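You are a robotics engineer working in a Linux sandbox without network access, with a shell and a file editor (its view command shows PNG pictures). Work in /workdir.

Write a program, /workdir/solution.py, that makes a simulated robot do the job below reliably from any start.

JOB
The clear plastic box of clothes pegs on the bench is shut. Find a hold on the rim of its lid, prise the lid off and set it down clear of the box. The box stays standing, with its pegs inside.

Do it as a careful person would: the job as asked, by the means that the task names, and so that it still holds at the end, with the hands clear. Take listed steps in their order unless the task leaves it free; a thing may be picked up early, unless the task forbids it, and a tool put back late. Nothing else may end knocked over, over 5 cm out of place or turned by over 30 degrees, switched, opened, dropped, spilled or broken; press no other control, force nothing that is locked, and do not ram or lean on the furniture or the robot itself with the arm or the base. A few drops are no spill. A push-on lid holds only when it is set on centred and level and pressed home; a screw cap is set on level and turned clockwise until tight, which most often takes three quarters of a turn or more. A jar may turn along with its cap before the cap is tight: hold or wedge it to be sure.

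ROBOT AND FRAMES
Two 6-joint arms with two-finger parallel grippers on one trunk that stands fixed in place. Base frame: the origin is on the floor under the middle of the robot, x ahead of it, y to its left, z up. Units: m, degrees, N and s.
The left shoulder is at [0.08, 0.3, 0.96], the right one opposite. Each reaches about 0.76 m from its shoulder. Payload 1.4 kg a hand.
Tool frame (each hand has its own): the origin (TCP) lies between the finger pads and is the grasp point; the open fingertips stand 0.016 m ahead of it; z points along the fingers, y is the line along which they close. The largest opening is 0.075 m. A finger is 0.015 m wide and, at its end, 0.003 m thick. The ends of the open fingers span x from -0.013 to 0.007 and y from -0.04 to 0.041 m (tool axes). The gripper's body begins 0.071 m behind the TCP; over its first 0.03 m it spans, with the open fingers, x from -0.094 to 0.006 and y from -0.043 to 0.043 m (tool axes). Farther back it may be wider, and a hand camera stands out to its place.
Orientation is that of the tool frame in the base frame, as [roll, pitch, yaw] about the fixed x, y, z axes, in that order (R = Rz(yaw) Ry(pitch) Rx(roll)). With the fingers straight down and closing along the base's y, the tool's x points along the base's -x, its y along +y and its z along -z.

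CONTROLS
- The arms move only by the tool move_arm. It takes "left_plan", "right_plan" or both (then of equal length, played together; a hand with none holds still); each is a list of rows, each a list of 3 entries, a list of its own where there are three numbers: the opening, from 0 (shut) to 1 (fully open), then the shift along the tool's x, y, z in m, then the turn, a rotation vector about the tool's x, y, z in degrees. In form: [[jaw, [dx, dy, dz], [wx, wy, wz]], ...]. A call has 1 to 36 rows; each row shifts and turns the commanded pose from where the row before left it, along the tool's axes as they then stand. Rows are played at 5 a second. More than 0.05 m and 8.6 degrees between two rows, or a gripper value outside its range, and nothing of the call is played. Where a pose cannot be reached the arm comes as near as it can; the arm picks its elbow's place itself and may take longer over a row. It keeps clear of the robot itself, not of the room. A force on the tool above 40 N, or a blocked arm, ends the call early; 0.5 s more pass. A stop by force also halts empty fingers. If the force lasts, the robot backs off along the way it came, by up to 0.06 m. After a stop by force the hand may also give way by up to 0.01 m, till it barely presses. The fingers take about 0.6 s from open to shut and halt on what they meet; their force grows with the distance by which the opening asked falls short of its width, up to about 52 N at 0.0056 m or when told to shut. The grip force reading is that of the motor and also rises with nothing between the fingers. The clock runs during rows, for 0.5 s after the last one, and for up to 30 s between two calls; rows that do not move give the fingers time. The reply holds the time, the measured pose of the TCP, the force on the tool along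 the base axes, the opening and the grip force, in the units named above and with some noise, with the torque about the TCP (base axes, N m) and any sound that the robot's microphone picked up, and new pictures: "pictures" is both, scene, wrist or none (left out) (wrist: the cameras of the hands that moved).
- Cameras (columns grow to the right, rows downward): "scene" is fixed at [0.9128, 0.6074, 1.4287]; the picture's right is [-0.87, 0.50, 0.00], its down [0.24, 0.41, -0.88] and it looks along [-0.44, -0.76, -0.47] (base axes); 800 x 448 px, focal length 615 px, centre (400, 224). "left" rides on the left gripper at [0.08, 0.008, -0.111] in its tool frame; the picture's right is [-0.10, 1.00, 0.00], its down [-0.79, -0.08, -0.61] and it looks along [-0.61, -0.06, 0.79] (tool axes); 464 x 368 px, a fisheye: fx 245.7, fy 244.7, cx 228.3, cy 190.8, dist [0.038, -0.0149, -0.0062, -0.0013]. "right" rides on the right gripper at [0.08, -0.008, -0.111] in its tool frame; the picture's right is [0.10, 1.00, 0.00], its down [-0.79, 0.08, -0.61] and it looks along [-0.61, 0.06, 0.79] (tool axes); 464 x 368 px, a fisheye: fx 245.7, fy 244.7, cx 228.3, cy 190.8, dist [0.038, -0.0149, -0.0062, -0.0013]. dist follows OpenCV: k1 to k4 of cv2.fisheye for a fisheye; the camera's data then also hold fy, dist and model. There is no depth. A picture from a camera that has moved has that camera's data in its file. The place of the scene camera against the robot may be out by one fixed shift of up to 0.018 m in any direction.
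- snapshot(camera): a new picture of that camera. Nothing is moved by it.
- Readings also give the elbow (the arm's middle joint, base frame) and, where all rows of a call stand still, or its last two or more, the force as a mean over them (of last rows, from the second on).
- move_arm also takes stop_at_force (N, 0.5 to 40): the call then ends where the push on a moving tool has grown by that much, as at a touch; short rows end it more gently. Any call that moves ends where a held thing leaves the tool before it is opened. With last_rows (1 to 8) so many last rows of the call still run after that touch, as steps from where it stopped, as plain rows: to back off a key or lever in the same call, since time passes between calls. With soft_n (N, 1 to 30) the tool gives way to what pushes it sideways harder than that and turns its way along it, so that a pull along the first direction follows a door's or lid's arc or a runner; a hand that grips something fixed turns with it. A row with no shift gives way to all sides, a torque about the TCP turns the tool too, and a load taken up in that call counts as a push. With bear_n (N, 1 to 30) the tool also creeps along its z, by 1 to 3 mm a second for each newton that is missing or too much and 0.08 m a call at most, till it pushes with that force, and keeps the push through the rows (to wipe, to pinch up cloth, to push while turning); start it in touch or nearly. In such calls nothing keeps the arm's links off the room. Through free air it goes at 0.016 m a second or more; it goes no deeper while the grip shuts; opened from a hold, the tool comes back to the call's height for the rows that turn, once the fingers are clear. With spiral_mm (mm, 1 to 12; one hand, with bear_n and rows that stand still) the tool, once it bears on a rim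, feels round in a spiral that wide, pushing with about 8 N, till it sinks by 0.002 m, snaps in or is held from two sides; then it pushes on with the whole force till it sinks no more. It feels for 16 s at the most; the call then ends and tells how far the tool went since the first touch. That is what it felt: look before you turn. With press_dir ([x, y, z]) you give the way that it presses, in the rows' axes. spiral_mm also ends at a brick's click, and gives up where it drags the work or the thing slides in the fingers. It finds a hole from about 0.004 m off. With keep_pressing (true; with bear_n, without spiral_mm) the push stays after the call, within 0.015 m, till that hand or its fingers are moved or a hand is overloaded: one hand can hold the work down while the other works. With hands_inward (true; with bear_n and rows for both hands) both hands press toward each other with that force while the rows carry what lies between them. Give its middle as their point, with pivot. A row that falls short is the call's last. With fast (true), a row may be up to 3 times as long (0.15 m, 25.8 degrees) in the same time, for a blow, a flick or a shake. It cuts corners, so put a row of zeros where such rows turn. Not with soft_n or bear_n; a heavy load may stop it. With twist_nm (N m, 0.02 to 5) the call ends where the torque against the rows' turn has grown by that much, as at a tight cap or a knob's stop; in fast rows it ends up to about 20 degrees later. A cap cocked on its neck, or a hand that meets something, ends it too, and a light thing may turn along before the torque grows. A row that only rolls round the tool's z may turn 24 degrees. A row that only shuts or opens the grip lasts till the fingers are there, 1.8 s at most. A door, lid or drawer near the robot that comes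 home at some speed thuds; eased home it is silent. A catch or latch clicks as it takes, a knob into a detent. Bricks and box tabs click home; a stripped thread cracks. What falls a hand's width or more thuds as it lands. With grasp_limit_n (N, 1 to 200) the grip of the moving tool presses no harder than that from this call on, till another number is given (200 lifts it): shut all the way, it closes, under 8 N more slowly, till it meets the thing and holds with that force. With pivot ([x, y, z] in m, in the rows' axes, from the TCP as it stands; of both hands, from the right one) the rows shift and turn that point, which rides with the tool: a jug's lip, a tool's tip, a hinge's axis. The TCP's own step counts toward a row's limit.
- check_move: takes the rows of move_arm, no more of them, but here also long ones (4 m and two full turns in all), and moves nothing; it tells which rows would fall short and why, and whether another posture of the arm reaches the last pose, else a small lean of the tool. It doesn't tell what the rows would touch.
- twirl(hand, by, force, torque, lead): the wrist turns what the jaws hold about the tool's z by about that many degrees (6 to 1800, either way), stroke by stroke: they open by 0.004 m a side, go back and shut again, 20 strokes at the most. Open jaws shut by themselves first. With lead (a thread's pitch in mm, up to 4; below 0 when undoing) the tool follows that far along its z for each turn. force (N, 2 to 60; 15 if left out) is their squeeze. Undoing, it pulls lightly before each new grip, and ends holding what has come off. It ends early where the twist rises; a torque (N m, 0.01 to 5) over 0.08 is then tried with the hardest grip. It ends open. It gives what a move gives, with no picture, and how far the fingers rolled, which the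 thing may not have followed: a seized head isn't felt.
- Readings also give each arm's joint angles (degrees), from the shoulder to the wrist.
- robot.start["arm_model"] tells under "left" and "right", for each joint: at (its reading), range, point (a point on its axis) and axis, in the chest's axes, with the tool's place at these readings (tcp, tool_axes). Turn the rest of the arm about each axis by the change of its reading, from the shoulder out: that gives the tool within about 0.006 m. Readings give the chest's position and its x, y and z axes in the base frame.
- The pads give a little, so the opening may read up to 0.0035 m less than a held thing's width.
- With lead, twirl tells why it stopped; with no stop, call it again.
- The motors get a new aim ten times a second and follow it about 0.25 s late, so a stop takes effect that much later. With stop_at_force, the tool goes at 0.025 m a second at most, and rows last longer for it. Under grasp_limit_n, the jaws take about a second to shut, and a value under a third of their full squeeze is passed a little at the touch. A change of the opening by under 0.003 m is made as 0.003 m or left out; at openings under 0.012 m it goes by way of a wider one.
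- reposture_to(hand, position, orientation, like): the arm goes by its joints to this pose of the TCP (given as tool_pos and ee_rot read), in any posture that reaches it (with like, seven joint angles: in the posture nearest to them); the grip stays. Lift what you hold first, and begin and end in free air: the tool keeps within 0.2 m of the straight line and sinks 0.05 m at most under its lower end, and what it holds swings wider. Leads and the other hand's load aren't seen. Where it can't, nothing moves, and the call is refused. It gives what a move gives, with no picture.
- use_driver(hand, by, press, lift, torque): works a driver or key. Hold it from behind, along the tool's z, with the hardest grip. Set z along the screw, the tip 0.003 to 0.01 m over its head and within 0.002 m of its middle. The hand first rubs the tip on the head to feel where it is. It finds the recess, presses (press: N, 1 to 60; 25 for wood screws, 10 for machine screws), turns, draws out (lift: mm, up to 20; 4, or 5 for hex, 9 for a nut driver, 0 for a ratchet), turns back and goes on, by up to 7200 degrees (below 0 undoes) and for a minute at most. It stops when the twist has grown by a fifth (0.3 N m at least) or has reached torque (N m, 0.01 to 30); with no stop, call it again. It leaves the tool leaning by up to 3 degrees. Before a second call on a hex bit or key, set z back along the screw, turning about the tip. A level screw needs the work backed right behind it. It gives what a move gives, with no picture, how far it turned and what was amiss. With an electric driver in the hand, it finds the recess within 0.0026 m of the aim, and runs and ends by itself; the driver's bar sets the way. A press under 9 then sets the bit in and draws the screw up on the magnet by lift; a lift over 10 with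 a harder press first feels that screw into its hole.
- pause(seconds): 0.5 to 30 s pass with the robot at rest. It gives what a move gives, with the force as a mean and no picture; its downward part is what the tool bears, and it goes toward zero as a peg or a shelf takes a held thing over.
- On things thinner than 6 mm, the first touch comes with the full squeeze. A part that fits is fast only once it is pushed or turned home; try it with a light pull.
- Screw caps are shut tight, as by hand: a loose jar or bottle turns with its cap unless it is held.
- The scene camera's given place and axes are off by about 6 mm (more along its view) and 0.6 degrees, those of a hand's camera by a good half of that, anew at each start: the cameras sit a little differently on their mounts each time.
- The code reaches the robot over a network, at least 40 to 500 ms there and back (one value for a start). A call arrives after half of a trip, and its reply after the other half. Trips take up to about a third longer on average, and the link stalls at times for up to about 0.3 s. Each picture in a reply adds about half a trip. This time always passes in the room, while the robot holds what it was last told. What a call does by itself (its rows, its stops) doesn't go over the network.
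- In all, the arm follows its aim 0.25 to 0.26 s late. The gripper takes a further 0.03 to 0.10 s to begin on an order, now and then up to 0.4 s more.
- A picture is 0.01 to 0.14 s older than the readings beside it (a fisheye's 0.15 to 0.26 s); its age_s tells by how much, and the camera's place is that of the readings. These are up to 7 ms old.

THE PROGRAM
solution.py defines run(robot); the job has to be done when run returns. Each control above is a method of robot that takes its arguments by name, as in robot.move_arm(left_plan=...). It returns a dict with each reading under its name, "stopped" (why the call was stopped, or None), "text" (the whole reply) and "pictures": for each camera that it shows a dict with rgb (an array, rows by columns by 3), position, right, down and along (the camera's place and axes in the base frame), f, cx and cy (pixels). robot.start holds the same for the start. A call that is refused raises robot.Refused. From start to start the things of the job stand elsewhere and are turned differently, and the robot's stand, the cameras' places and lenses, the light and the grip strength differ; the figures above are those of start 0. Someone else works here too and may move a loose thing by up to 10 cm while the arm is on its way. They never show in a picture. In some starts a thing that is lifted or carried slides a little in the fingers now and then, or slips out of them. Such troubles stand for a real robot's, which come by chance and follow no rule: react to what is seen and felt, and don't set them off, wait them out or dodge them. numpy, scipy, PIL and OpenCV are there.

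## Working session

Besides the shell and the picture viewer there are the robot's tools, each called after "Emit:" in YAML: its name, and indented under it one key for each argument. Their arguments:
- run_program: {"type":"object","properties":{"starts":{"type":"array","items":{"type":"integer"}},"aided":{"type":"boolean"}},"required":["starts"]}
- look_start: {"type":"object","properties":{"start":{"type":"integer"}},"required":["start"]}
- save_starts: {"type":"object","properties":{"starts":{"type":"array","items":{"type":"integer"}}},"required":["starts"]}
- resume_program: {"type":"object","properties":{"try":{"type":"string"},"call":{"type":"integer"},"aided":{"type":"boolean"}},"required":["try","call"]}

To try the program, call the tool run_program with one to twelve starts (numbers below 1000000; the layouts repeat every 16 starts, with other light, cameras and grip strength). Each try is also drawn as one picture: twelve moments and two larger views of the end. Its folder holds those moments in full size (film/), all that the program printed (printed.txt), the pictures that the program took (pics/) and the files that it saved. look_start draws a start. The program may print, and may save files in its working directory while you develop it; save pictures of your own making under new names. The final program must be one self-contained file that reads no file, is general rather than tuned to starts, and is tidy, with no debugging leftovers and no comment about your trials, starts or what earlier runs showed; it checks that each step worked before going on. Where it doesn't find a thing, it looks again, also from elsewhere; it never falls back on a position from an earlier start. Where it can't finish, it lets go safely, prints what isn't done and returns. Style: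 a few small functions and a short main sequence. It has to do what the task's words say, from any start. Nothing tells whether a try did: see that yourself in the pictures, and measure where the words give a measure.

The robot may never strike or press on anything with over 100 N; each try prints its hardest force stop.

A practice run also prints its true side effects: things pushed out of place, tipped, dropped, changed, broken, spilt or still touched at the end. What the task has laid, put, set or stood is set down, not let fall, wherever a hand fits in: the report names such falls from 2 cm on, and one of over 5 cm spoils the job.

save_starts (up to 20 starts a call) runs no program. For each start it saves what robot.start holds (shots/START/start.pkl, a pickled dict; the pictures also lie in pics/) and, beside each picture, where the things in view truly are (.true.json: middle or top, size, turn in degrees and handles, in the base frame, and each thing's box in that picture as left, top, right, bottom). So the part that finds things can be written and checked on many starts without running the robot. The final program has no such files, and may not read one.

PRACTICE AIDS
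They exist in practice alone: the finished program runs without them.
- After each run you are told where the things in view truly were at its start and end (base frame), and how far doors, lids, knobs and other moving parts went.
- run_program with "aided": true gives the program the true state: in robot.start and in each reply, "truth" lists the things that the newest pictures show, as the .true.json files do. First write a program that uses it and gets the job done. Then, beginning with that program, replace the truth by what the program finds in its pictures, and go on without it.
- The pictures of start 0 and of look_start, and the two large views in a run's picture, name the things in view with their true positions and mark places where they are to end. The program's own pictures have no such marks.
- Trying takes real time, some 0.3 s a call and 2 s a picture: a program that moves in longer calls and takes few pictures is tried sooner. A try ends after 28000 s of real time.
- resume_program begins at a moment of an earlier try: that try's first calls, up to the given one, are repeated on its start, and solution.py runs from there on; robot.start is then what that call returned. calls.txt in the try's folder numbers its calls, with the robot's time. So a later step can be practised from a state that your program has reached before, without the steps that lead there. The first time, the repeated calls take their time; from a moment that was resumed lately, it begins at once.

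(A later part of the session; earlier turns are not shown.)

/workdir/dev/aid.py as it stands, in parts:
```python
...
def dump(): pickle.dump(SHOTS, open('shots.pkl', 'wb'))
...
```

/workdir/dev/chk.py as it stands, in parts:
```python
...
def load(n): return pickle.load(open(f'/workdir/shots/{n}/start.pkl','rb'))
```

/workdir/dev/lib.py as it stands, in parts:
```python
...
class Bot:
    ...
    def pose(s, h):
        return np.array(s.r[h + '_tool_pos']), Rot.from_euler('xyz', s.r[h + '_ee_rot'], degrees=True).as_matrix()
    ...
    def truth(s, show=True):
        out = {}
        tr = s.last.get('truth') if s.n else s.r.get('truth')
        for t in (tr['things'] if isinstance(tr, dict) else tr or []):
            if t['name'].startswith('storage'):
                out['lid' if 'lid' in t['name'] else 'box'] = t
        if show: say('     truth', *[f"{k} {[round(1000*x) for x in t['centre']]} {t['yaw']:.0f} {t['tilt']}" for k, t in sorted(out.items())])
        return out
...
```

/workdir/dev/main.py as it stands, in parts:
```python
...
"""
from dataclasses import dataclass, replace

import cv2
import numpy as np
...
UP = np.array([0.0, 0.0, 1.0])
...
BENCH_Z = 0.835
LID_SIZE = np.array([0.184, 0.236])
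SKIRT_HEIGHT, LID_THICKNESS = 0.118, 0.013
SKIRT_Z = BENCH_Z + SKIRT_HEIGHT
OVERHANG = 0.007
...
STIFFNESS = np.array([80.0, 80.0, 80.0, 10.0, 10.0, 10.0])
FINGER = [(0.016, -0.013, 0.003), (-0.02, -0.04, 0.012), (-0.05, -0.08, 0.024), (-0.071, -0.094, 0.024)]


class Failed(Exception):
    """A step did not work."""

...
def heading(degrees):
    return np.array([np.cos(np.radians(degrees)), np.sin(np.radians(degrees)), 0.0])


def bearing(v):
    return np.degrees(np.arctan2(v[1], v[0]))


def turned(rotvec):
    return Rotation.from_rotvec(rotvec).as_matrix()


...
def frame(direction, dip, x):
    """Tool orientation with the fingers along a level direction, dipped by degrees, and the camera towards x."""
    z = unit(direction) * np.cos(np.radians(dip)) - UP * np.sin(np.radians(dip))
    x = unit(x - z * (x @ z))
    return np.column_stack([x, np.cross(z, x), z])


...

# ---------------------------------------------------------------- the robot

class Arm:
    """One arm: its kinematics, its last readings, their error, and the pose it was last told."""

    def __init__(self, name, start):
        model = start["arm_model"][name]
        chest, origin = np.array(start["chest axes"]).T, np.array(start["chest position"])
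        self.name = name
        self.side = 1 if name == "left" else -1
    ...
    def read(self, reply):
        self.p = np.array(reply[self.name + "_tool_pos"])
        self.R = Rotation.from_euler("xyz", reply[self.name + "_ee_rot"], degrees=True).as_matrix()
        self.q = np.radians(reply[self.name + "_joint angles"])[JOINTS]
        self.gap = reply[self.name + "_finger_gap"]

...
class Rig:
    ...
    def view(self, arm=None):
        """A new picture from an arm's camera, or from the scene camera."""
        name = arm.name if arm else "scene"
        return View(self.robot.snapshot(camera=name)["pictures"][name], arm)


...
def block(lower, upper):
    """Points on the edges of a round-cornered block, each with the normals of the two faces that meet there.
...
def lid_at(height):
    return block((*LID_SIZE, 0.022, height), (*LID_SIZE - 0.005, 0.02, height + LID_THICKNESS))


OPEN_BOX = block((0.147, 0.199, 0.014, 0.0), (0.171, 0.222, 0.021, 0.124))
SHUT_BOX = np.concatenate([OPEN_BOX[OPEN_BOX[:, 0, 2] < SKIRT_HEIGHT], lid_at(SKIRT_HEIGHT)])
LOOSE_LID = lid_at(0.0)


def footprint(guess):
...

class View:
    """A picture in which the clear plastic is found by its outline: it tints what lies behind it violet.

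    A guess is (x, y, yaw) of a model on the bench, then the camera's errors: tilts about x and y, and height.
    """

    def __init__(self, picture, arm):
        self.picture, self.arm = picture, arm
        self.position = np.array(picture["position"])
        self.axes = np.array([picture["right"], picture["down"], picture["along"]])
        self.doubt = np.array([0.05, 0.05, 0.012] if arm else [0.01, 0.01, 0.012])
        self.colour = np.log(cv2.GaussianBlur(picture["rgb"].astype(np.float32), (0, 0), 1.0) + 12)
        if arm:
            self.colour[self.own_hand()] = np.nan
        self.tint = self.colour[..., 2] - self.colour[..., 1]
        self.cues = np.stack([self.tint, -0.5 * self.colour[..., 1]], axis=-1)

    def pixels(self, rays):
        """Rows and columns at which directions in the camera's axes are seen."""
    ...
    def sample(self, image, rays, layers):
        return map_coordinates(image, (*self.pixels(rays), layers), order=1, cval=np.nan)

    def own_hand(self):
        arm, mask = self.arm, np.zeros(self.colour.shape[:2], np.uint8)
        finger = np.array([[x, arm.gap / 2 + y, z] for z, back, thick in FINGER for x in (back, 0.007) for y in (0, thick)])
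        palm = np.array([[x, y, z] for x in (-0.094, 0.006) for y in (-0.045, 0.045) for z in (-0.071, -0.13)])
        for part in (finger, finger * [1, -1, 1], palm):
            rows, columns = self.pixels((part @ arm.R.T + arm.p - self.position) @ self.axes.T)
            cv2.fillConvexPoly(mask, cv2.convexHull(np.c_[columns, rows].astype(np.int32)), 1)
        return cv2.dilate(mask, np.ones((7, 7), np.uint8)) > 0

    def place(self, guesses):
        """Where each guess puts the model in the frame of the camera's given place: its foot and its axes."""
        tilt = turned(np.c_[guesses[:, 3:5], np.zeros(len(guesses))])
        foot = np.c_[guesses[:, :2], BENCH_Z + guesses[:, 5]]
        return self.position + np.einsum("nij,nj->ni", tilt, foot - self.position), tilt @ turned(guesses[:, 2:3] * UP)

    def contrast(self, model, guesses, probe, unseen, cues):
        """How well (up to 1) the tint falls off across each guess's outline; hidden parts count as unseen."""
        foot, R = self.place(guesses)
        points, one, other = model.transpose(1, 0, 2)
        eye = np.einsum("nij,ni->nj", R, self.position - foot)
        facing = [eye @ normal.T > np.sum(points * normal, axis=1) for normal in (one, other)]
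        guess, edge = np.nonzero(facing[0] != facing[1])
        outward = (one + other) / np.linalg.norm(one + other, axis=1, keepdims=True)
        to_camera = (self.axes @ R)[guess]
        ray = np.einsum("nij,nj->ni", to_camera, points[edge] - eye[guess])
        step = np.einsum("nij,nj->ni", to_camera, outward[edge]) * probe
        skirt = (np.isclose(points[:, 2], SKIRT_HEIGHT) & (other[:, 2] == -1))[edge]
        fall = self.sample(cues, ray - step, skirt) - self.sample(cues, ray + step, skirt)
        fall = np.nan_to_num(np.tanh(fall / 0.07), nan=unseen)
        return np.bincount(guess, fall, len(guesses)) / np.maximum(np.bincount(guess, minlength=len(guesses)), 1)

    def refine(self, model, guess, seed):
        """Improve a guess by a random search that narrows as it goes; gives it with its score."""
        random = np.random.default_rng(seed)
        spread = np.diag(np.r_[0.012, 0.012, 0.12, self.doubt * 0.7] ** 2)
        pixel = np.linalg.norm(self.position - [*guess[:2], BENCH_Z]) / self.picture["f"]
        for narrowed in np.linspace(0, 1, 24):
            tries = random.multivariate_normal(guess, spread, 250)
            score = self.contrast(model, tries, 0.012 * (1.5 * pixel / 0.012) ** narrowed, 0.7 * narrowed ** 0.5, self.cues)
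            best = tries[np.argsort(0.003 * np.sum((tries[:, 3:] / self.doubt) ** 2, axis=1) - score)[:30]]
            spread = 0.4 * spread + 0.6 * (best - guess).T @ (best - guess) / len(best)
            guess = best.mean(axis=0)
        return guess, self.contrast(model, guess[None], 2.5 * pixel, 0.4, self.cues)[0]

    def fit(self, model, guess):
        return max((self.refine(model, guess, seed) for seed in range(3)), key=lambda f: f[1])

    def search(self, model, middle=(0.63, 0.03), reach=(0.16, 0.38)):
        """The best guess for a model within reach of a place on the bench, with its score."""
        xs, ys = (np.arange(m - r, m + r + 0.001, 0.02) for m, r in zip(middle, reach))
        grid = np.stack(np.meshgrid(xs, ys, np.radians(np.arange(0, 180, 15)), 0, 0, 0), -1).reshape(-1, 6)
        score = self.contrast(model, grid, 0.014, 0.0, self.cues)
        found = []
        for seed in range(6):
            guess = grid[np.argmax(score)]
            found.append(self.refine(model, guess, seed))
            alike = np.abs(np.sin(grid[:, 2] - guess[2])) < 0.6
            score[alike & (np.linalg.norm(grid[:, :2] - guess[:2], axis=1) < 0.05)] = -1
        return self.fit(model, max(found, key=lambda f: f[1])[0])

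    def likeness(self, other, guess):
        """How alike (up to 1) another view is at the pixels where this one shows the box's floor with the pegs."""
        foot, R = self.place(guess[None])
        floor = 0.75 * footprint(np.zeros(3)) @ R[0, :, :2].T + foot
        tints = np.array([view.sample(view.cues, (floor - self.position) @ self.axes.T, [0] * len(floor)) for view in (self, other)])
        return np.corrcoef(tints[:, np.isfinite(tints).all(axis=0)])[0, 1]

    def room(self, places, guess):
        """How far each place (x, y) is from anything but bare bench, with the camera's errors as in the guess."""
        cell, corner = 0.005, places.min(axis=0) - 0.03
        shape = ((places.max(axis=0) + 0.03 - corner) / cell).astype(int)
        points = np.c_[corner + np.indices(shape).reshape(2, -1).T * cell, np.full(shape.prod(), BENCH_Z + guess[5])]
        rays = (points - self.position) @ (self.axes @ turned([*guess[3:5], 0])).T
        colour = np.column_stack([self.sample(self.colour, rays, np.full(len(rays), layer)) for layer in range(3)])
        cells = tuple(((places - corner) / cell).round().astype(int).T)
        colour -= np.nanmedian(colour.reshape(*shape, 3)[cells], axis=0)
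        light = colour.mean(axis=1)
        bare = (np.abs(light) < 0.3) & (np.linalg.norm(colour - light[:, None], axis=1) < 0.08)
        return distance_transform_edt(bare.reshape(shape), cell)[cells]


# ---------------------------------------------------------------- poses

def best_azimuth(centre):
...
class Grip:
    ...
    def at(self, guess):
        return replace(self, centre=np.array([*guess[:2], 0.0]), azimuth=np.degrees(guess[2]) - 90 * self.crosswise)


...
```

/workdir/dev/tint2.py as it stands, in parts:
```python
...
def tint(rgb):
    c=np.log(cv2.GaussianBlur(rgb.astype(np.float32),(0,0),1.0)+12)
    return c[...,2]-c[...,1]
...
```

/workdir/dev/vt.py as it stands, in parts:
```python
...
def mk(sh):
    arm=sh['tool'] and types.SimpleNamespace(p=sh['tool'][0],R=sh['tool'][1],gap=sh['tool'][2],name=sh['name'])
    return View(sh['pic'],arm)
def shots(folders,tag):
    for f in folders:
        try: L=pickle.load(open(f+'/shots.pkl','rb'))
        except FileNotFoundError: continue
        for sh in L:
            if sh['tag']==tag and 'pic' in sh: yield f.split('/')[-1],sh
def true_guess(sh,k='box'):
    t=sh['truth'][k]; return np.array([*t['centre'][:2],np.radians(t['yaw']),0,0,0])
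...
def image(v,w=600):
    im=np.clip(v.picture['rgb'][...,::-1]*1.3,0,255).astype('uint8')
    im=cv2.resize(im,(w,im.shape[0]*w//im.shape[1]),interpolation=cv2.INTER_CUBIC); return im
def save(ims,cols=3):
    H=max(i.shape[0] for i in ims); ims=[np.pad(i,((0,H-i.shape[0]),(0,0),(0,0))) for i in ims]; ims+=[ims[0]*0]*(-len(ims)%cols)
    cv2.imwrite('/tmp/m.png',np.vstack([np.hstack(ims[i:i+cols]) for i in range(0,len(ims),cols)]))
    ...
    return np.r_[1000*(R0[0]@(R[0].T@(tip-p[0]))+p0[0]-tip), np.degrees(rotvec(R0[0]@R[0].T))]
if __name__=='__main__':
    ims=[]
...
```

View /tmp/m.png

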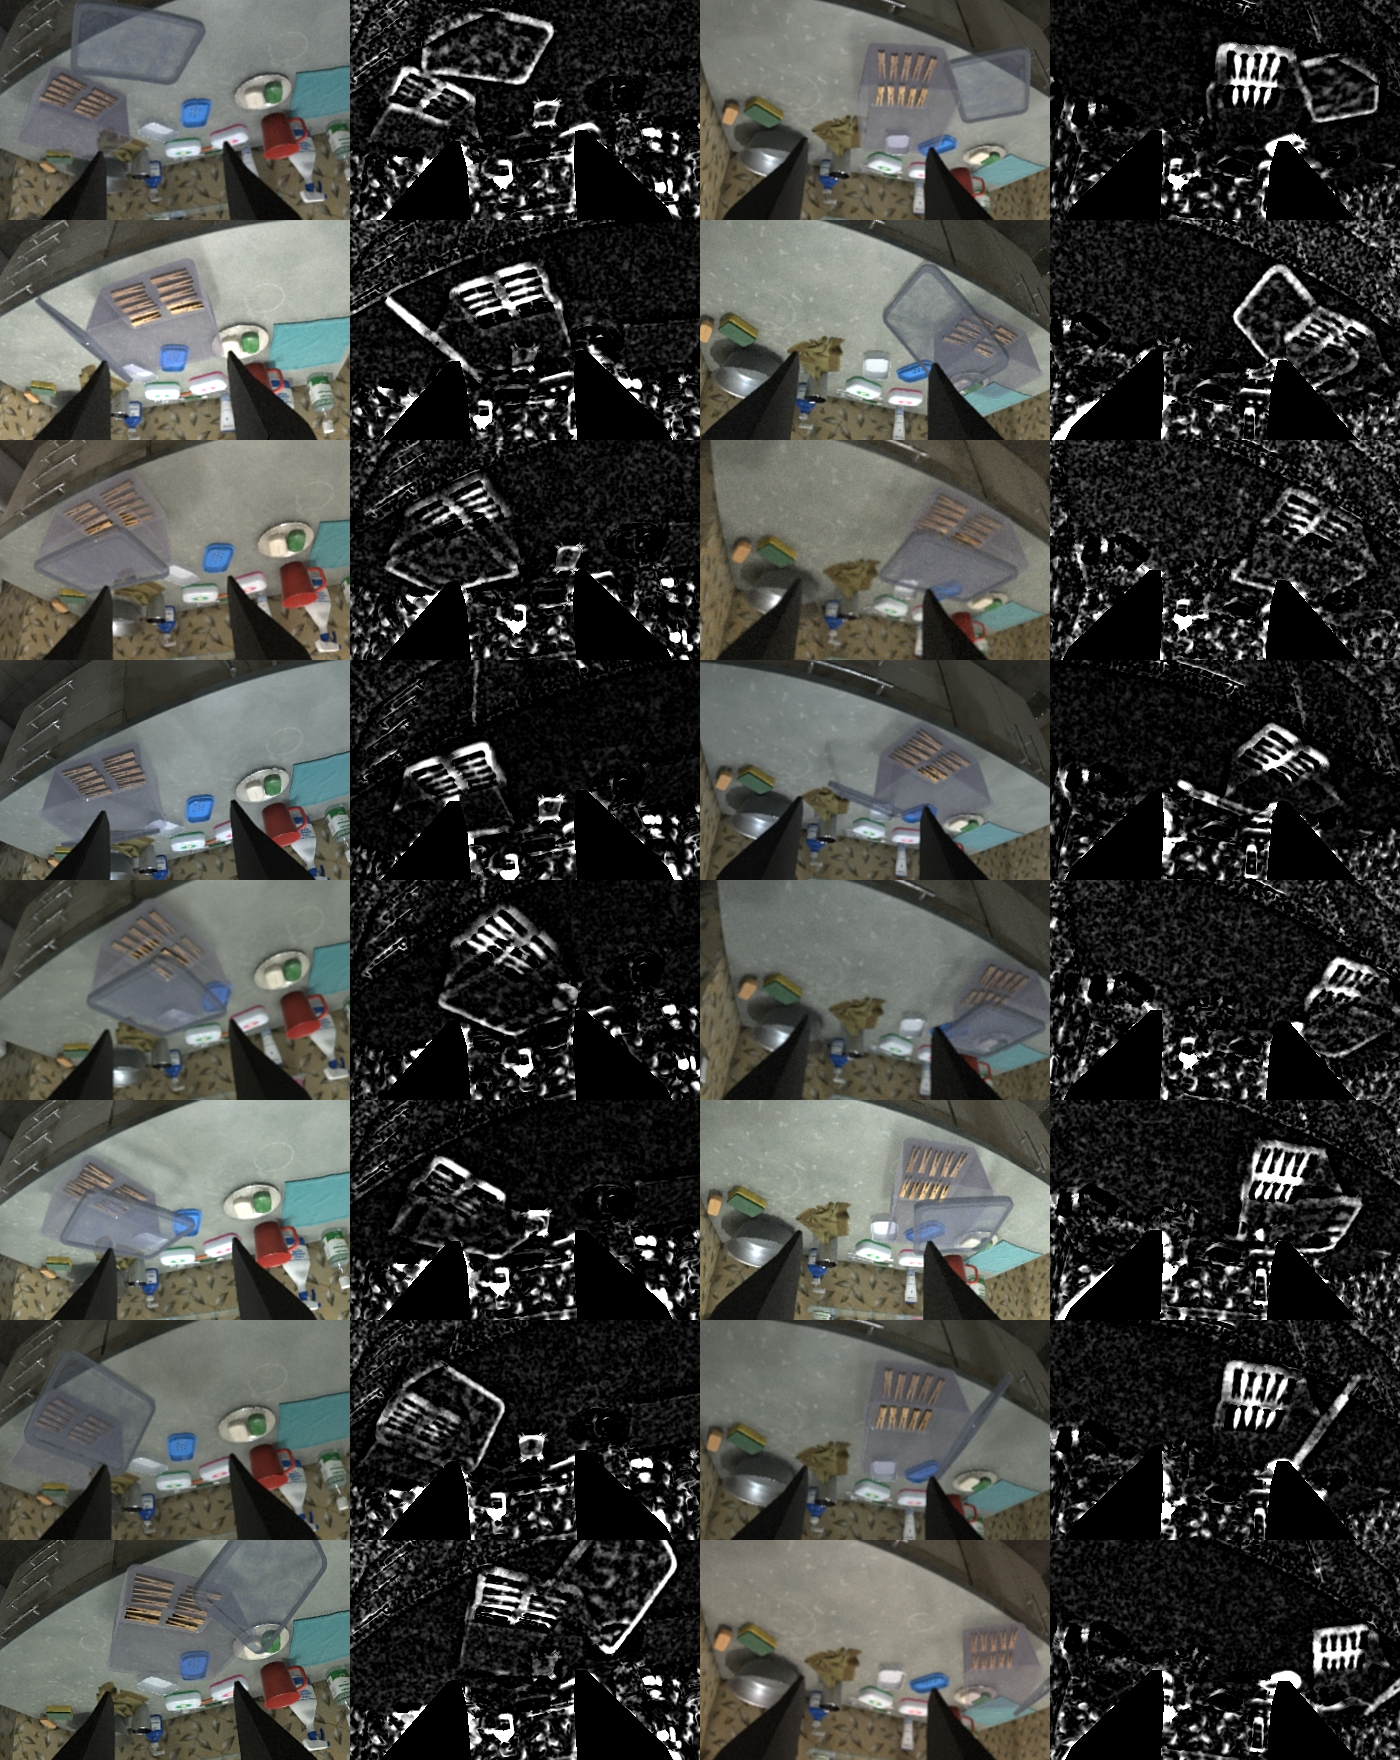

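```bash
cd /workdir && cat > dev/t17.py <<'E'
"""cache calibration fits for the fallen-lid data"""
from vt import *
out={}
for f in sorted(glob.glob('runs/031_*')):
    look=[sh for _,sh in shots([f],'look')][:3]; fall=[sh for _,sh in shots([f],'fallen')]
    g0=true_guess(next(s for s in look if 'box' in s['truth']))
    G=[mk(sh).fit(SHUT_BOX,g0) for sh in look]
    g1=true_guess(next(s for s in fall if 'box' in s['truth']))
    if np.cos(g1[2]-g0[2])<0: print('flip')
    O=[mk(sh).fit(OPEN_BOX,g1) for sh in fall]
    lid=next((s['truth']['lid'] for s in fall if 'lid' in s['truth']),None)
    out[f]=dict(g0=g0,G=G,g1=g1,O=O,fall=fall,look=look,lid=lid)
    print(f,'shut',[round(s,2) for g,s in G],'open',[round(s,2) for g,s in O])
    for i in range(6): print('   ',np.round(np.r_[1000*(O[i][0]-g1)[:2],np.degrees((O[i][0]-g1)[2:5]),1000*O[i][0][5]]), np.round(np.r_[1000*(G[i][0]-g0)[:2],np.degrees((G[i][0]-g0)[2:5]),1000*G[i][0][5]]) if i<3 else '')
pickle.dump(out,open('/tmp/fall.pkl','wb'))
E
time python3 dev/t17.py
```

```text
runs/031_start0 shut [np.float64(0.82), np.float64(0.77), np.float64(0.78)] open [np.float64(0.81), np.float64(0.66), np.float64(0.65), np.float64(0.82), np.float64(0.72), np.float64(0.68)]
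    [14. -8. -0. -0.  1. 14.] [13. -5. -1. -1.  1.  2.]
    [-0. -1.  1. -2.  3. -6.] [ 10.  -2.   3.  -2.   3. -12.]
    [15. 15.  2. -0.  4. 16.] [-1.  8.  2.  1.  1. -7.]
    [14. -7. -0. -0.  1. 12.] 
    [13. -3.  2.  1.  4.  8.] 
    [3. 3. 2. 0. 2. 7.] 
runs/031_start13 shut [np.float64(0.9), np.float64(0.85), np.float64(0.7)] open [np.float64(0.79), np.float64(0.73), np.float64(0.68), np.float64(0.8), np.float64(0.75), np.float64(0.67)]
    [ 1. 19.  0. -1. -0. 12.] [ 1. -0. -1.  0. -0.  5.]
    [ -8. -13.  -3.   3.  -2.   2.] [-15.  -9.  -2.   2.  -4. -13.]
    [-20. -15.  -1.   1.  -2.   8.] [ 1.  3. -2.  2. -0. -4.]
    [ 2. 18.  0. -1. -0. 13.] 
    [-11.   9.  -5.  -2.  -2.  -2.] 
    [-19.  -3.  -2.  -0.  -2.  15.] 
runs/031_start15 shut [np.float64(0.71), np.float64(0.78), np.float64(0.68)] open [np.float64(0.7), np.float64(0.72), np.float64(0.68), np.float64(0.46), np.float64(0.7), np.float64(0.69)]
    [ 4.  2. -0.  0.  0. 14.] [11.  8.  0.  0.  0.  2.]
    [-24.  27.   7.   1.  -1.  17.] [13. -1. -0.  1.  2. -6.]
    [-10.  -3.   0.  -1.   1.  23.] [ 4.  3. -0.  1.  1.  2.]
    [ 3.  1.  1.  0. -0. 16.] 
    [-11.  23.   3.   0.  -0.  18.] 
    [-37.  -4.  -8.  -1.  -2.   8.] 
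runs/031_start17 shut [np.float64(0.82), np.float64(0.76), np.float64(0.77)] open [np.float64(0.67), np.float64(0.72), np.float64(0.69), np.float64(0.45), np.float64(0.73), np.float64(0.71)]
    [-12.  20.  -0.  -0.   0.  13.] [-5. 12.  0. -0.  0.  8.]
    [-5. 19.  2. -2. -6.  2.] [12. 15.  1. -2. -4.  2.]
    [ 9. -0. -1. -0.  1.  4.] [ 1. -7. -1.  0. -0. -3.]
    [-11.  14.  -1.  -0.  -0.  10.] 
    [-5.  4.  3. -3. -5.  8.] 
    [-16.  13.  -2.  -5.  -2.  25.] 
runs/031_start2 shut [np.float64(0.58), np.float64(0.75), np.float64(0.68)] open [np.float64(0.44), np.float64(0.67), np.float64(0.67), np.float64(0.64), np.float64(0.67), np.float64(0.61)]
    [-15.   9.  -1.  -0.   0.  22.] [-17.  -3.   0.   0.  -1.   6.]
    [ 3. 50.  3. -9.  1. -1.] [20. 26.  3. -6.  2. -6.]
    [-4. -2.  2.  3.  2.  5.] [ 4. 12.  0.  3.  2. -7.]
    [-23.  13.  -1.  -1.  -1.  15.] 
    [10. 12.  5. -2.  2.  3.] 
    [-26.  -9.  -2.   1.  -1.   2.] 
runs/031_start22 shut [np.float64(0.52), np.float64(0.84), np.float64(0.76)] open [np.float64(0.46), np.float64(0.71), np.float64(0.68), np.float64(0.12), np.float64(0.76), np.float64(0.73)]
    [-7. 22.  1. -0.  0.  3.] [-6. 29.  0. -0.  0. -0.]
    [24. 13.  3. -1.  3. -4.] [24.  5.  5. -0.  2. -8.]
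    [-18.  12.   3.  -1.   1.   0.] [-8. 11.  3. -1.  2. -6.]
    [-2. 22.  5.  0.  0.  3.] 
    [17. 10.  5.  0.  2. -1.] 
    [-8. 13.  2. -3.  3.  4.] 
runs/031_start4 shut [np.float64(0.7), np.float64(0.76), np.float64(0.71)] open [np.float64(0.66), np.float64(0.61), np.float64(0.68), np.float64(0.3), np.float64(0.7), np.float64(0.74)]
    [15. 19. -1. -0.  0. 15.] [17. 10.  0. -0. -0. -0.]
    [-9. 38. 18. -2.  1.  8.] [  7.   5.   3.  -1.   0. -10.]
    [ 8. -7.  4.  2.  4. 34.] [-10.  10.   3.  -0.  -2.   2.]
    [ 52. -28.   5.   0.   0. -19.] 
    [-6.  2.  7.  1. -0.  7.] 
    [-5.  3.  3.  1.  1. 26.] 
runs/031_start9 shut [np.float64(0.31), np.float64(0.82), np.float64(0.76)] open [np.float64(0.29), np.float64(0.75), np.float64(0.69), np.float64(0.45), np.float64(0.74), np.float64(0.59)]
    [-29.   7.   2.  -1.  -1.  11.] [ 10. -27. -15.   1.   0.  -2.]
    [ 5. 10.  3. -3.  1.  6.] [ 5. 12.  3. -3.  0. -5.]
    [ -5. -41.  -2.   3.   2.   9.] [ 9.  3.  2.  1.  3. -3.]
    [-11.   3.   1.  -1.   0.   4.] 
    [-2.  3.  4. -2.  1.  5.] 
    [  4. -17.  -1.   1.   2.   3.] 
real	0m28.213s
user	0m28.154s
sys	0m0.165s
```

```bash
cd /workdir && cat > dev/t18.py <<'E'
from vt import *
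D=pickle.load(open('/tmp/fall.pkl','rb'))
def ring(inset=0.0065,n=40):
    a,b=LID_SIZE/2-inset; r=0.022-inset
    ang=np.radians(np.add.outer([0,90,180,270],[0,30,60,90])).ravel()
    P=np.repeat([[1,1],[-1,1],[-1,-1],[1,-1]],4,axis=0)*[a-r,b-r]+r*np.c_[np.cos(ang),np.sin(ang)]
    P=np.vstack([P,P[:1]]); s=np.r_[0,np.cumsum(np.linalg.norm(np.diff(P,axis=0),axis=1))]
    t=(np.arange(n)+.5)/n*s[-1]; at=lambda t: np.c_[np.interp(t,s,P[:,0]),np.interp(t,s,P[:,1]),0*t]
    T=at(t+.001)-at(t-.001)
    return at(t),T/np.linalg.norm(T,axis=1,keepdims=True)
RING,TANG=ring()
def calibrated(view,g,ref):
    foot,R=view.place(g[None]); T=R[0]@turned(UP*ref[2]).T
    view.position=np.array([*ref[:2],BENCH_Z])+T.T@(view.position-foot[0]); view.axes=view.axes@T
    return view
def prep(view):
    c=view.colour; view.ridge=(view.tint+DARK*-c[...,1])[...,None].astype('float32')
DARK=0.35
def look(view,img,rays):
    v,u=view.pixels(rays.reshape(-1,3).astype('float32'))
    return cv2.remap(img,u.astype('float32').reshape(rays.shape[:-1]),v.astype('float32').reshape(rays.shape[:-1]),cv2.INTER_LINEAR,borderMode=cv2.BORDER_CONSTANT,borderValue=np.nan)
def band(view,poses,probe,sig=0.04,unseen=0.1,step=1,raw=False):
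    R=turned(poses[:,3:]); 
    ray=(poses[:,None,:3]-view.position+RING[::step]@R.transpose(0,2,1))@view.axes.T
    side=np.cross(ray,TANG[::step]@R.transpose(0,2,1)@view.axes.T); side*=probe/np.linalg.norm(side,axis=2,keepdims=True)
    a,c,b=(look(view,view.ridge,ray+k*side) for k in (-1,0,1))
    s=np.nan_to_num(np.tanh((c-np.maximum(a,b))/sig),nan=unseen)
    s=np.maximum(s,FLOOR)
    return s if raw else s.mean(axis=1)
FLOOR=-0.3
def resting(box,n,random):
    """poses of lid lying level on box or bench or leaning"""
    phi=random.uniform(0,2*np.pi,n); spin=random.uniform(0,np.pi,n); k=random.random(n)
    phi=np.where(k<0.3,np.round(phi/(np.pi/2))*np.pi/2,phi); spin=np.where((k>=0.3)&(k<0.7),np.round(spin/(np.pi/2))*np.pi/2,spin)
    tilt=np.radians(random.uniform(27,70,n))
    h=np.abs(np.cos(phi))*0.0645+np.abs(np.sin(phi))*0.09+0.021
    F=turned((phi+box[2])[:,None]*UP)@turned(tilt[:,None]*[0,1,0]); R=F@turned(spin[:,None]*UP)
    half=np.abs(np.cos(spin))*0.07+np.abs(np.sin(spin))*0.096+0.022
    rim=np.array([*box[:2],BENCH_Z+0.124])+h[:,None]*np.c_[np.cos(phi+box[2]),np.sin(phi+box[2]),0*phi]
    down=(0.124-random.uniform(0,0.02,n)*(random.random(n)<.3))/np.sin(tilt)-half
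    c=rim+F[:,:,0]*down[:,None]+F[:,:,1]*random.uniform(-.12,.12,(n,1))+F[:,:,2]*0.005
    lean=np.c_[c,Rotation.from_matrix(R).as_rotvec()][(k<0.7)&(down<half)&(down>0)]
    m=int(n*.3); xy=random.uniform(-1,1,(m,2))*np.where(random.random((m,1))<.3,0.1,[0.15,0.33]); 
    on=(np.abs(xy@turned(UP*box[2])[:2,:2])<[0.085,0.11]).all(axis=1)
    lev=np.c_[box[:2]+xy,np.where(on,BENCH_Z+0.128,BENCH_Z+0.0065),np.zeros((m,2)),random.uniform(0,np.pi,m)]
    return np.vstack([lean,lev])
def nudged(pose,d): return np.c_[pose[:3]+d[:,:3],(Rotation.from_rotvec(d[:,3:])*Rotation.from_rotvec(pose[3:])).as_rotvec()]
def climb(score,pose,seed,s0=(0.01,0.01,0.006,0.06,0.06,0.08),it=14,n=200):
    random=np.random.default_rng(seed); g=np.zeros(6); spread=np.diag(np.array(s0)**2)
    for t in np.linspace(0,1,it):
        tries=random.multivariate_normal(g,spread,n); s=score(nudged(pose,tries),t)
        best=tries[np.argsort(-s)[:n//8]]; spread=0.4*spread+0.6*(best-g).T@(best-g)/len(best); g=best.mean(0)
    p=nudged(pose,g[None]); return p[0],score(p,1)[0]
def find(views,box,N=40000,K=12):
    poses=resting(box,N,np.random.default_rng(0))
    s=np.concatenate([np.mean([band(v,p,0.018,step=2) for v in views],axis=0) for p in np.array_split(poses,4)])
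    score=lambda P,t: np.mean([band(v,P,0.018-0.005*t) for v in views],axis=0)
    out=[]; nrm=turned(poses[:,3:])
    for k in range(K):
        i=np.argmax(s); out.append((*climb(score,poses[i],k),k,s[i]))
        s[(np.linalg.norm(poses[:,:3]-poses[i,:3],axis=1)<0.035)&(np.abs(nrm[:,:,0]@nrm[i,:,0])>0.93)]=-1
    return sorted(out,key=lambda o:-o[1])
def desc(p):
    R=turned(p[3:]); return f"{np.round(p[:3]*1000)} yaw {bearing(R[:,0])%180:.0f} t{np.degrees(np.arccos(abs(R[2,2]))):.0f}"
def drawlid(view,pose,im,col=(0,255,0)):
    v,u=view.pixels((RING@turned(pose[3:]).T+pose[:3]-view.position)@view.axes.T); s=im.shape[1]/view.tint.shape[1]
    for a,b in zip(u,v):
        if abs(a)<5000 and abs(b)<5000: cv2.circle(im,(int(((a+.5)*s-.5)*16),int(((b+.5)*s-.5)*16)),22,col,-1,cv2.LINE_AA,4)
if __name__=='__main__':
    ims=[]
    for f,d in D.items():
        views=[calibrated(mk(sh),g,d['g0']) for sh,(g,s) in zip(d['fall'],d['G']) if s>0.6]
        for v in views: prep(v)
        t=time.time(); res=find(views,d['g1']); L=d['lid']
        print(f,len(views),f'{time.time()-t:.1f}s', L and (L['centre'],L['yaw']%180,L['tilt']))
        for p,s,k,s0 in res[:3]: print('    ',desc(p),round(s,2),k,round(s0,2),[round(float(band(v,p[None],.013)[0]),2) for v in views])
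        for v in views[-2:]:
            im=image(v,464); drawlid(v,res[0][0],im); ims.append(im[20:260,50:420])
    save(ims,4)
E
time python3 dev/t18.py
```

```text
runs/031_start0 3 0.9s ([0.54, 0.113, 0.842], 138.0, 0)
     [541. 112. 839.] yaw 138 t2 0.54 0 0.29 [0.4, 0.68, 0.53]
     [539. 115. 839.] yaw 136 t1 0.54 2 0.2 [0.37, 0.68, 0.56]
     [504.  74. 842.] yaw 137 t2 0.31 3 0.19 [0.31, 0.43, 0.2]
runs/031_start13 3 0.9s ([0.569, -0.02, 0.919], 178.0, 42)
     [572. -22. 917.] yaw 3 t41 0.54 0 0.37 [0.51, 0.54, 0.56]
     [571. -22. 917.] yaw 2 t41 0.54 2 0.3 [0.51, 0.54, 0.57]
     [639. -48. 899.] yaw 87 t41 0.4 11 0.2 [0.44, 0.41, 0.33]
runs/031_start15 3 0.8s ([0.579, 0.002, 0.964], 4.0, 3)
     [577.  -0. 964.] yaw 4 t3 0.59 0 0.43 [0.73, 0.54, 0.51]
     [581.  19. 958.] yaw 176 t7 0.4 7 0.17 [0.52, 0.36, 0.31]
     [578. -21. 964.] yaw 178 t6 0.39 8 0.16 [0.32, 0.37, 0.48]
runs/031_start17 3 0.9s None
     [766. -87. 916.] yaw 102 t30 0.45 0 0.27 [0.81, 0.31, 0.24]
     [761. -78. 929.] yaw 103 t33 0.4 2 0.22 [0.76, 0.11, 0.32]
     [ 759. -141.  909.] yaw 22 t28 0.36 4 0.2 [0.34, 0.33, 0.42]
runs/031_start2 2 0.7s ([0.613, 0.13, 0.964], 97.0, 4)
     [609. 128. 964.] yaw 97 t5 0.52 1 0.31 [0.58, 0.46]
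     [609. 128. 964.] yaw 97 t4 0.52 9 0.23 [0.58, 0.46]
     [594. 147. 957.] yaw 5 t2 0.36 6 0.25 [0.24, 0.49]
runs/031_start22 2 0.7s ([0.611, 0.038, 0.963], 118.0, 4)
     [610.  46. 963.] yaw 119 t3 0.56 0 0.5 [0.65, 0.46]
     [785.  44. 912.] yaw 62 t34 0.45 1 0.42 [0.62, 0.27]
     [808.  44. 901.] yaw 69 t35 0.42 2 0.37 [0.61, 0.24]
runs/031_start4 3 0.9s ([0.539, 0.028, 0.91], 105.0, 50)
     [539.  32. 909.] yaw 104 t49 0.41 4 0.16 [0.26, 0.4, 0.55]
     [575.  10. 920.] yaw 17 t42 0.29 3 0.17 [0.08, 0.29, 0.5]
     [566. 214. 838.] yaw 179 t11 0.22 10 0.14 [-0.02, 0.27, 0.42]
runs/031_start9 2 0.7s ([0.536, 0.368, 0.906], 23.0, 33)
     [540. 373. 901.] yaw 24 t32 0.77 4 0.34 [0.56, 0.97]
     [549. 339. 922.] yaw 27 t31 0.63 1 0.39 [0.35, 0.92]
     [519. 321. 919.] yaw 178 t31 0.63 2 0.34 [0.28, 0.98]
real	0m6.935s
user	0m6.917s
sys	0m0.326s
```

View /tmp/m.png

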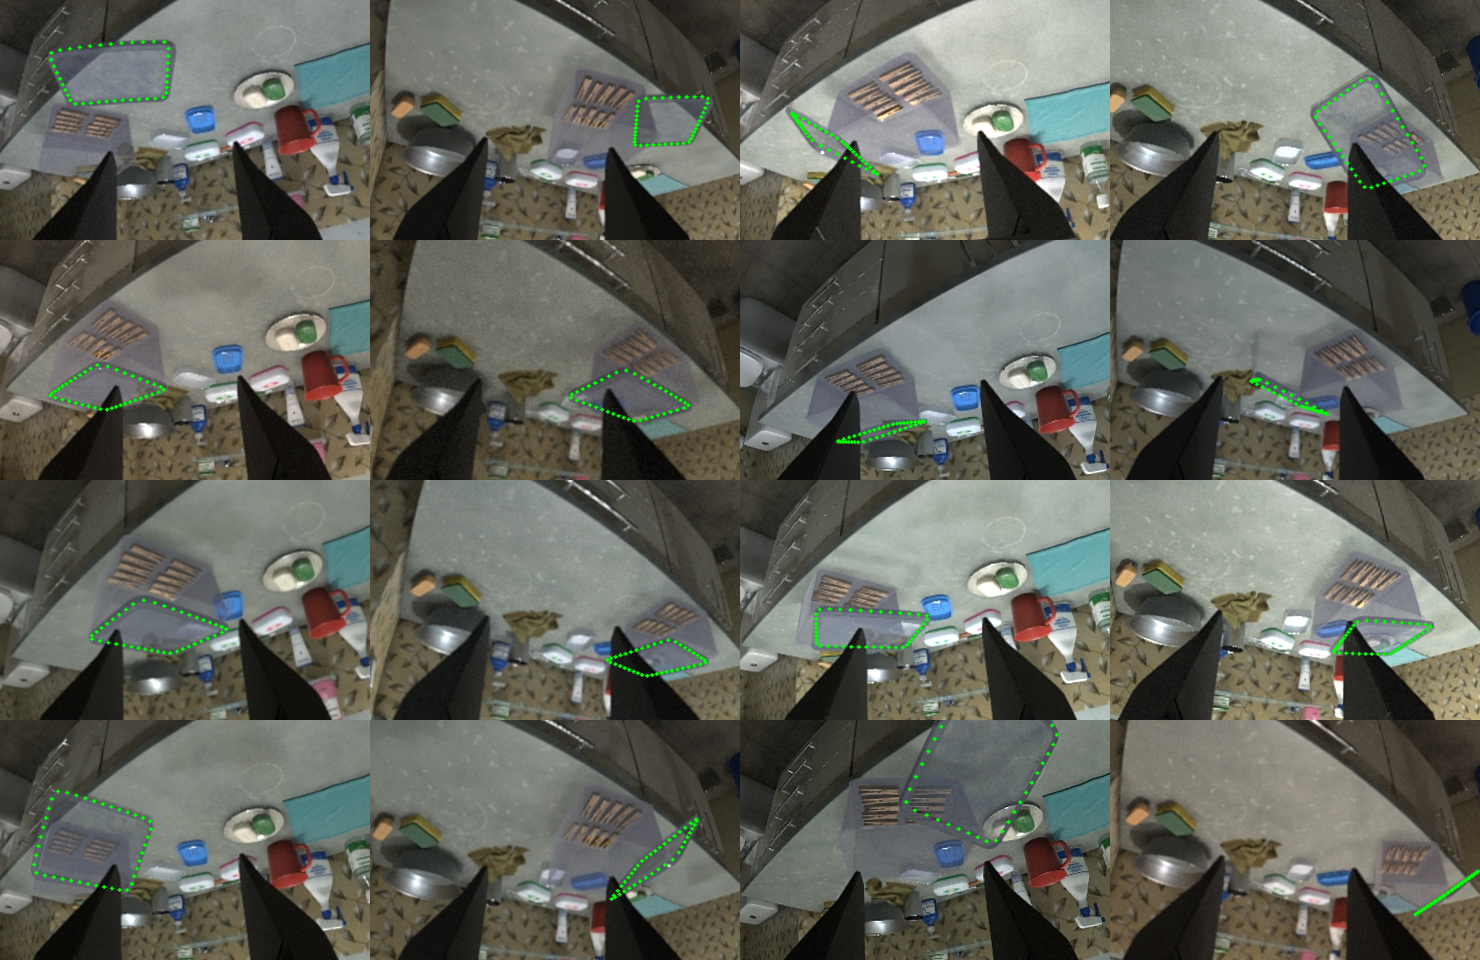

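```bash
cd /workdir; cat runs/031_start17/calls.txt | tail -22 | tr '\n' ';'
```

```text
24 39.4 s move_arm;25 41.0 s move_arm;26 42.4 s move_arm;27 45.6 s move_arm;28 47.0 s move_arm;29 47.0 s snapshot;30 47.2 s snapshot;31 49.9 s move_arm;32 50.0 s snapshot;33 50.1 s snapshot;34 51.7 s move_arm;35 52.9 s move_arm;36 53.7 s move_arm;37 56.9 s move_arm;38 58.0 s move_arm;39 58.1 s snapshot;40 58.2 s snapshot;41 58.4 s snapshot;42 59.8 s move_arm;43 59.9 s snapshot;44 60.0 s snapshot;45 60.2 s snapshot;
```

```bash
cd /workdir && python3 - <<'E'
import re
s=open('dev/main.py').read()
def rep(a,b,cnt=1):
    global s
    assert s.count(a)==cnt,(a,s.count(a))
    s=s.replace(a,b)
rep("from dataclasses import dataclass, replace\n","from dataclasses import dataclass, replace\nfrom itertools import product\n")
rep("SKIRT_HEIGHT, LID_THICKNESS = 0.118, 0.013\n","BOX_HEIGHT, SKIRT_HEIGHT, LID_THICKNESS = 0.124, 0.118, 0.013\n")
rep("(0.171, 0.222, 0.021, 0.124)","(0.171, 0.222, 0.021, BOX_HEIGHT)")
# hand model
rep('''# ---------------------------------------------------------------- the robot

class Arm:''','''# ---------------------------------------------------------------- the robot

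def hand_parts(gap):
    """Points on the two fingers, the palm, the wrist and the camera, in the tool's frame."""
    finger = np.array([[x, gap / 2 + y, z] for z, back, thick in FINGER for x in np.linspace(back, 0.007, 4) for y in (0, thick)])
    return [finger, finger * [1, -1, 1], *(np.array(list(product(*part))) for part in (PALM, WRIST, CAMERA))]


class Arm:''')
rep('''(-0.071, -0.094, 0.024)]
''','''(-0.071, -0.094, 0.024)]
PALM = (-0.094, -0.044, 0.006), (-0.045, 0.0, 0.045), (-0.071, -0.1, -0.13)
WRIST = (-0.085, -0.005), (-0.04, 0.04), (-0.17, -0.22)
CAMERA = (0.06, 0.1), (-0.025, 0.025), (-0.105, -0.135)
''')
rep('''        finger = np.array([[x, arm.gap / 2 + y, z] for z, back, thick in FINGER for x in (back, 0.007) for y in (0, thick)])
        palm = np.array([[x, y, z] for x in (-0.094, 0.006) for y in (-0.045, 0.045) for z in (-0.071, -0.13)])
        for part in (finger, finger * [1, -1, 1], palm):
''','''        for part in hand_parts(arm.gap)[:3]:
''')
# generic climb
rep('''class View:
''','''def climb(score, guess, spread, seed):
    """Improve a guess by a random search that narrows as it goes; score is also told how far (0 to 1) it has narrowed."""
    random, spread = np.random.default_rng(seed), np.diag(np.square(spread))
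    for narrowed in np.linspace(0, 1, 24):
        tries = random.multivariate_normal(guess, spread, 250)
        best = tries[np.argsort(-score(tries, narrowed))[:30]]
        spread = 0.4 * spread + 0.6 * (best - guess).T @ (best - guess) / len(best)
        guess = best.mean(axis=0)
    return guess


class View:
''')
a=s.index('    def refine(self, model, guess, seed):'); b=s.index('    def fit(self, model, guess):')
s=s[:a]+'''    def refine(self, model, guess, seed):
        """A better guess, with its score."""
        pixel = np.linalg.norm(self.position - [*guess[:2], BENCH_Z]) / self.picture["f"]

        def score(tries, narrowed):
            outline = self.contrast(model, tries, 0.012 * (1.5 * pixel / 0.012) ** narrowed, 0.7 * narrowed ** 0.5)
            return outline - 0.003 * np.sum((tries[:, 3:] / self.doubt) ** 2, axis=1)

        guess = climb(score, guess, [0.012, 0.012, 0.12, *self.doubt * 0.7], seed)
        return guess, self.contrast(model, guess[None], 2.5 * pixel, 0.4)[0]

'''+s[b:]
rep("def contrast(self, model, guesses, probe, unseen, cues):","def contrast(self, model, guesses, probe, unseen):")
rep("self.sample(cues, ray - step, skirt) - self.sample(cues, ray + step, skirt)","self.sample(self.cues, ray - step, skirt) - self.sample(self.cues, ray + step, skirt)")
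rep("self.contrast(model, grid, 0.014, 0.0, self.cues)","self.contrast(model, grid, 0.014, 0.0)")
rep('''        self.tint = self.colour[..., 2] - self.colour[..., 1]
        self.cues = np.stack([self.tint, -0.5 * self.colour[..., 1]], axis=-1)
''','''        tint, darkness = self.colour[..., 2] - self.colour[..., 1], -0.5 * self.colour[..., 1]
        self.cues = np.stack([tint, darkness, tint + 0.7 * darkness], axis=-1)
''')
rep('''        return map_coordinates(image, (*self.pixels(rays), layers), order=1, cval=np.nan)''',
    '''        return map_coordinates(image, np.broadcast_arrays(*self.pixels(rays), layers), order=1, cval=np.nan)''')
rep("(floor - self.position) @ self.axes.T, [0] * len(floor))","(floor - self.position) @ self.axes.T, 0)")
rep("self.sample(self.colour, rays, np.full(len(rays), layer))","self.sample(self.colour, rays, layer)")
rep('''    def likeness(self, other, guess):''','''    def correct(self, guess, truth):
        """Take out the camera's errors, known from its earlier guess at the box and from where that truly was."""
        (foot,), (R,) = self.place(guess[None])
        error = R @ turned(UP * (truth[2] + np.pi * np.round((guess[2] - truth[2]) / np.pi))).T
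        self.position, self.axes = [*truth[:2], BENCH_Z] + (self.position - foot) @ error, self.axes @ error
        self.doubt = np.array([0.004, 0.004, 0.004])
        return self

    def band(self, lids, probe, every=1):
        """How well (up to 1) a dark, tinted band runs along the rim of each lid pose."""
        to_camera = lid_axes(lids).transpose(0, 2, 1) @ self.axes.T
        ray = ((lids[:, :3] - self.position) @ self.axes.T)[:, None] + RIM[::every] @ to_camera
        step = np.cross(ray, np.gradient(RIM, axis=0)[::every] @ to_camera)
        step *= probe / np.linalg.norm(step, axis=2, keepdims=True)
        one, middle, other = (self.sample(self.cues, ray + k * step, 2) for k in (-1, 0, 1))
        return np.nan_to_num(np.tanh((middle - np.maximum(one, other)) / 0.04), nan=0.1).clip(-0.3).mean(axis=0)

    def likeness(self, other, guess):''')
rep('''LOOSE_LID = lid_at(0.0)
''','''LOOSE_LID = lid_at(0.0)
RIM = np.array([edge[0] for edge in block((*LID_SIZE - 0.013, 0.016, 0.0), (*LID_SIZE, 0.016, 1.0)) if edge[2, 2] == -1])[::2]
''')
rep('''def climb(score''','''def lid_axes(lids):
    """The axes of lid poses, which are (x, y, z) of the middle, tilts about x and y, and yaw."""
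    return turned(lids[..., 3:] * [1, 1, 0]) @ turned(lids[..., 3:] * UP)


def resting_poses(box):
    """Poses in which a fallen lid can rest: leaning on the box's rim, or level on the box or on the bench."""
    def extent(angle):
        return 0.022 + np.abs([np.cos(np.radians(angle)), np.sin(np.radians(angle))]) @ (LID_SIZE / 2 - 0.022)

    poses = []
    for side, spin, tilt in product(range(0, 360, 10), range(0, 180, 10), np.radians(range(28, 71, 6))):
        if (side % 90 == 0 or spin % 90 == 0) and 2 * extent(spin) * np.sin(tilt) > BOX_HEIGHT - 0.02:
            out, edge = (heading(np.degrees(box[2]) + side + angle) for angle in (0, 90))
            run = extent(side) - OVERHANG + (BOX_HEIGHT + 0.004) / np.tan(tilt) - extent(spin) * np.cos(tilt)
            middle = [*box[:2], BENCH_Z + extent(spin) * np.sin(tilt)] + out * run
            poses += [[*middle + edge * shift, *edge[:2] * tilt, box[2] + np.radians(side + spin)]
                      for shift in np.arange(-0.12, 0.125, 0.015)]
    for shift in product(np.arange(-0.15, 0.155, 0.015), np.arange(-0.33, 0.335, 0.015)):
        height = SKIRT_HEIGHT + 0.003 if all(np.abs(shift @ turned(UP * box[2])[:2, :2]) < LID_SIZE / 2) else 0.0
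        poses += [[*box[:2] + shift, BENCH_Z + height + LID_THICKNESS / 2, 0, 0, yaw] for yaw in np.radians(range(0, 180, 10))]
    return np.array(poses)


def climb(score''')
rep('''# ---------------------------------------------------------------- poses
''','''def fit_lid(views, lid, spread, seed):
    """A better lid pose, with its score."""
    def score(tries, narrowed):
        return np.mean([view.band(tries, 0.018 - 0.006 * narrowed) for view in views], axis=0)

    lid = climb(score, lid, [spread, spread, spread, 0.06, 0.06, 0.08], seed)
    return lid, score(lid[None], 1)[0]


def search_lid(views, box):
    """The resting pose of the lid that fits all the views best, with its score."""
    poses, found = resting_poses(box), []
    score = np.mean([view.band(poses, 0.018, every=2) for view in views], axis=0)
    for seed in range(12):
        lid = poses[np.argmax(score)]
        found.append(fit_lid(views, lid, 0.009, seed))
        score[(np.linalg.norm(poses[:, :3] - lid[:3], axis=1) < 0.035) & (np.abs(np.sin(poses[:, 5] - lid[5])) < 0.4)] = -1
    return max(found, key=lambda f: f[1])


# ---------------------------------------------------------------- poses
''')
open('dev/main.py','w').write(s)
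E
sed -i 's/view.tint.shape/view.cues.shape/' dev/vt.py dev/t18.py
cat > dev/t19.py <<'E'
from vt import *
D=pickle.load(open('/tmp/fall.pkl','rb'))
def desc(p): return f"{np.round(p[:3]*1000)} yaw {bearing(lid_axes(p)[:,0])%180:.0f} t{np.degrees(np.linalg.norm(p[3:5])):.0f}"
def drawlid(view,pose,im,col=(0,255,0)):
    v,u=view.pixels((RIM@lid_axes(pose).T+pose[:3]-view.position)@view.axes.T); s=im.shape[1]/view.cues.shape[1]
    for a,b in zip(u,v):
        if abs(a)<5000 and abs(b)<5000: cv2.circle(im,(int(((a+.5)*s-.5)*16),int(((b+.5)*s-.5)*16)),22,col,-1,cv2.LINE_AA,4)
if __name__=='__main__':
  print(len(RIM)); out={}
  for f,d in D.items():
    ref=max(d['G'],key=lambda g:g[1])[0]
    views=[mk(sh).correct(g,ref) for sh,(g,s) in zip(d['fall'],d['G']) if s>0.6]
    t=time.time(); F=[v.search(OPEN_BOX) for v in views]; box=max(F,key=lambda f:f[1])[0]; t1=time.time()
    lid,s=search_lid(views,box); L=d['lid']; sh=ref[:3]-d['g0'][:3]
    print(f[9:],f'{t1-t:.1f} {time.time()-t1:.1f}s','box err',[(np.round((g[:2]-d['g1'][:2]-sh[:2])*1000).astype(int).tolist(),round((np.degrees(g[2]-d['g1'][2]-sh[2])+90)%180-90),round(float(sc),2)) for g,sc in F])
    print('    ',desc(lid-np.r_[sh[:2],0,0,0,sh[2]]),round(s,2),L and (L['centre'],L['yaw']%180,L['tilt']))
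    out[f]=(box,lid)
  pickle.dump(out,open('/tmp/lids.pkl','wb'))
E
python3 dev/t19.py
```

```text
34
start0 3.7 3.1s box err [([2, 3], 1, 0.81), ([-6, 1], -3, 0.66), ([3, 5], -2, 0.61)]
     [541. 115. 839.] yaw 137 t2 0.52 ([0.54, 0.113, 0.842], 138.0, 0)
start13 3.8 3.1s box err [([2, 11], 1, 0.78), ([-1, 0], -2, 0.73), ([-7, -9], 2, 0.68)]
     [570. -23. 915.] yaw 2 t41 0.5 ([0.569, -0.02, 0.919], 178.0, 42)
start15 3.8 3.0s box err [([-4, -4], -1, 0.7), ([-3, -1], 1, 0.66), ([-6, -6], 4, 0.65)]
     [578.   1. 963.] yaw 3 t3 0.62 ([0.579, 0.002, 0.964], 4.0, 3)
start17 3.8 3.0s box err [([-3, 6], -1, 0.67), ([-8, 4], 0, 0.7), ([3, 4], 0, 0.69)]
     [766. -83. 917.] yaw 102 t30 0.42 None
start2 2.6 2.1s box err [([1, -9], 1, 0.57), ([-7, -9], 2, 0.67)]
     [612. 130. 964.] yaw 98 t4 0.53 ([0.613, 0.13, 0.964], 97.0, 4)
start22 2.6 2.1s box err [([-5, 4], -1, 0.7), ([-6, -3], 1, 0.68)]
     [603.  45. 962.] yaw 115 t2 0.59 ([0.611, 0.038, 0.963], 118.0, 4)
start4 3.9 3.1s box err [([-6, 12], -2, 0.65), ([-71, 82], -85, 0.63), ([0, 2], 1, 0.58)]
     [558.  31. 939.] yaw 12 t56 0.24 ([0.539, 0.028, 0.91], 105.0, 50)
start9 2.6 2.1s box err [([-3, 1], 1, 0.75), ([-10, -27], -4, 0.67)]
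     [531. 371. 902.] yaw 23 t32 0.76 ([0.536, 0.368, 0.906], 23.0, 33)
```

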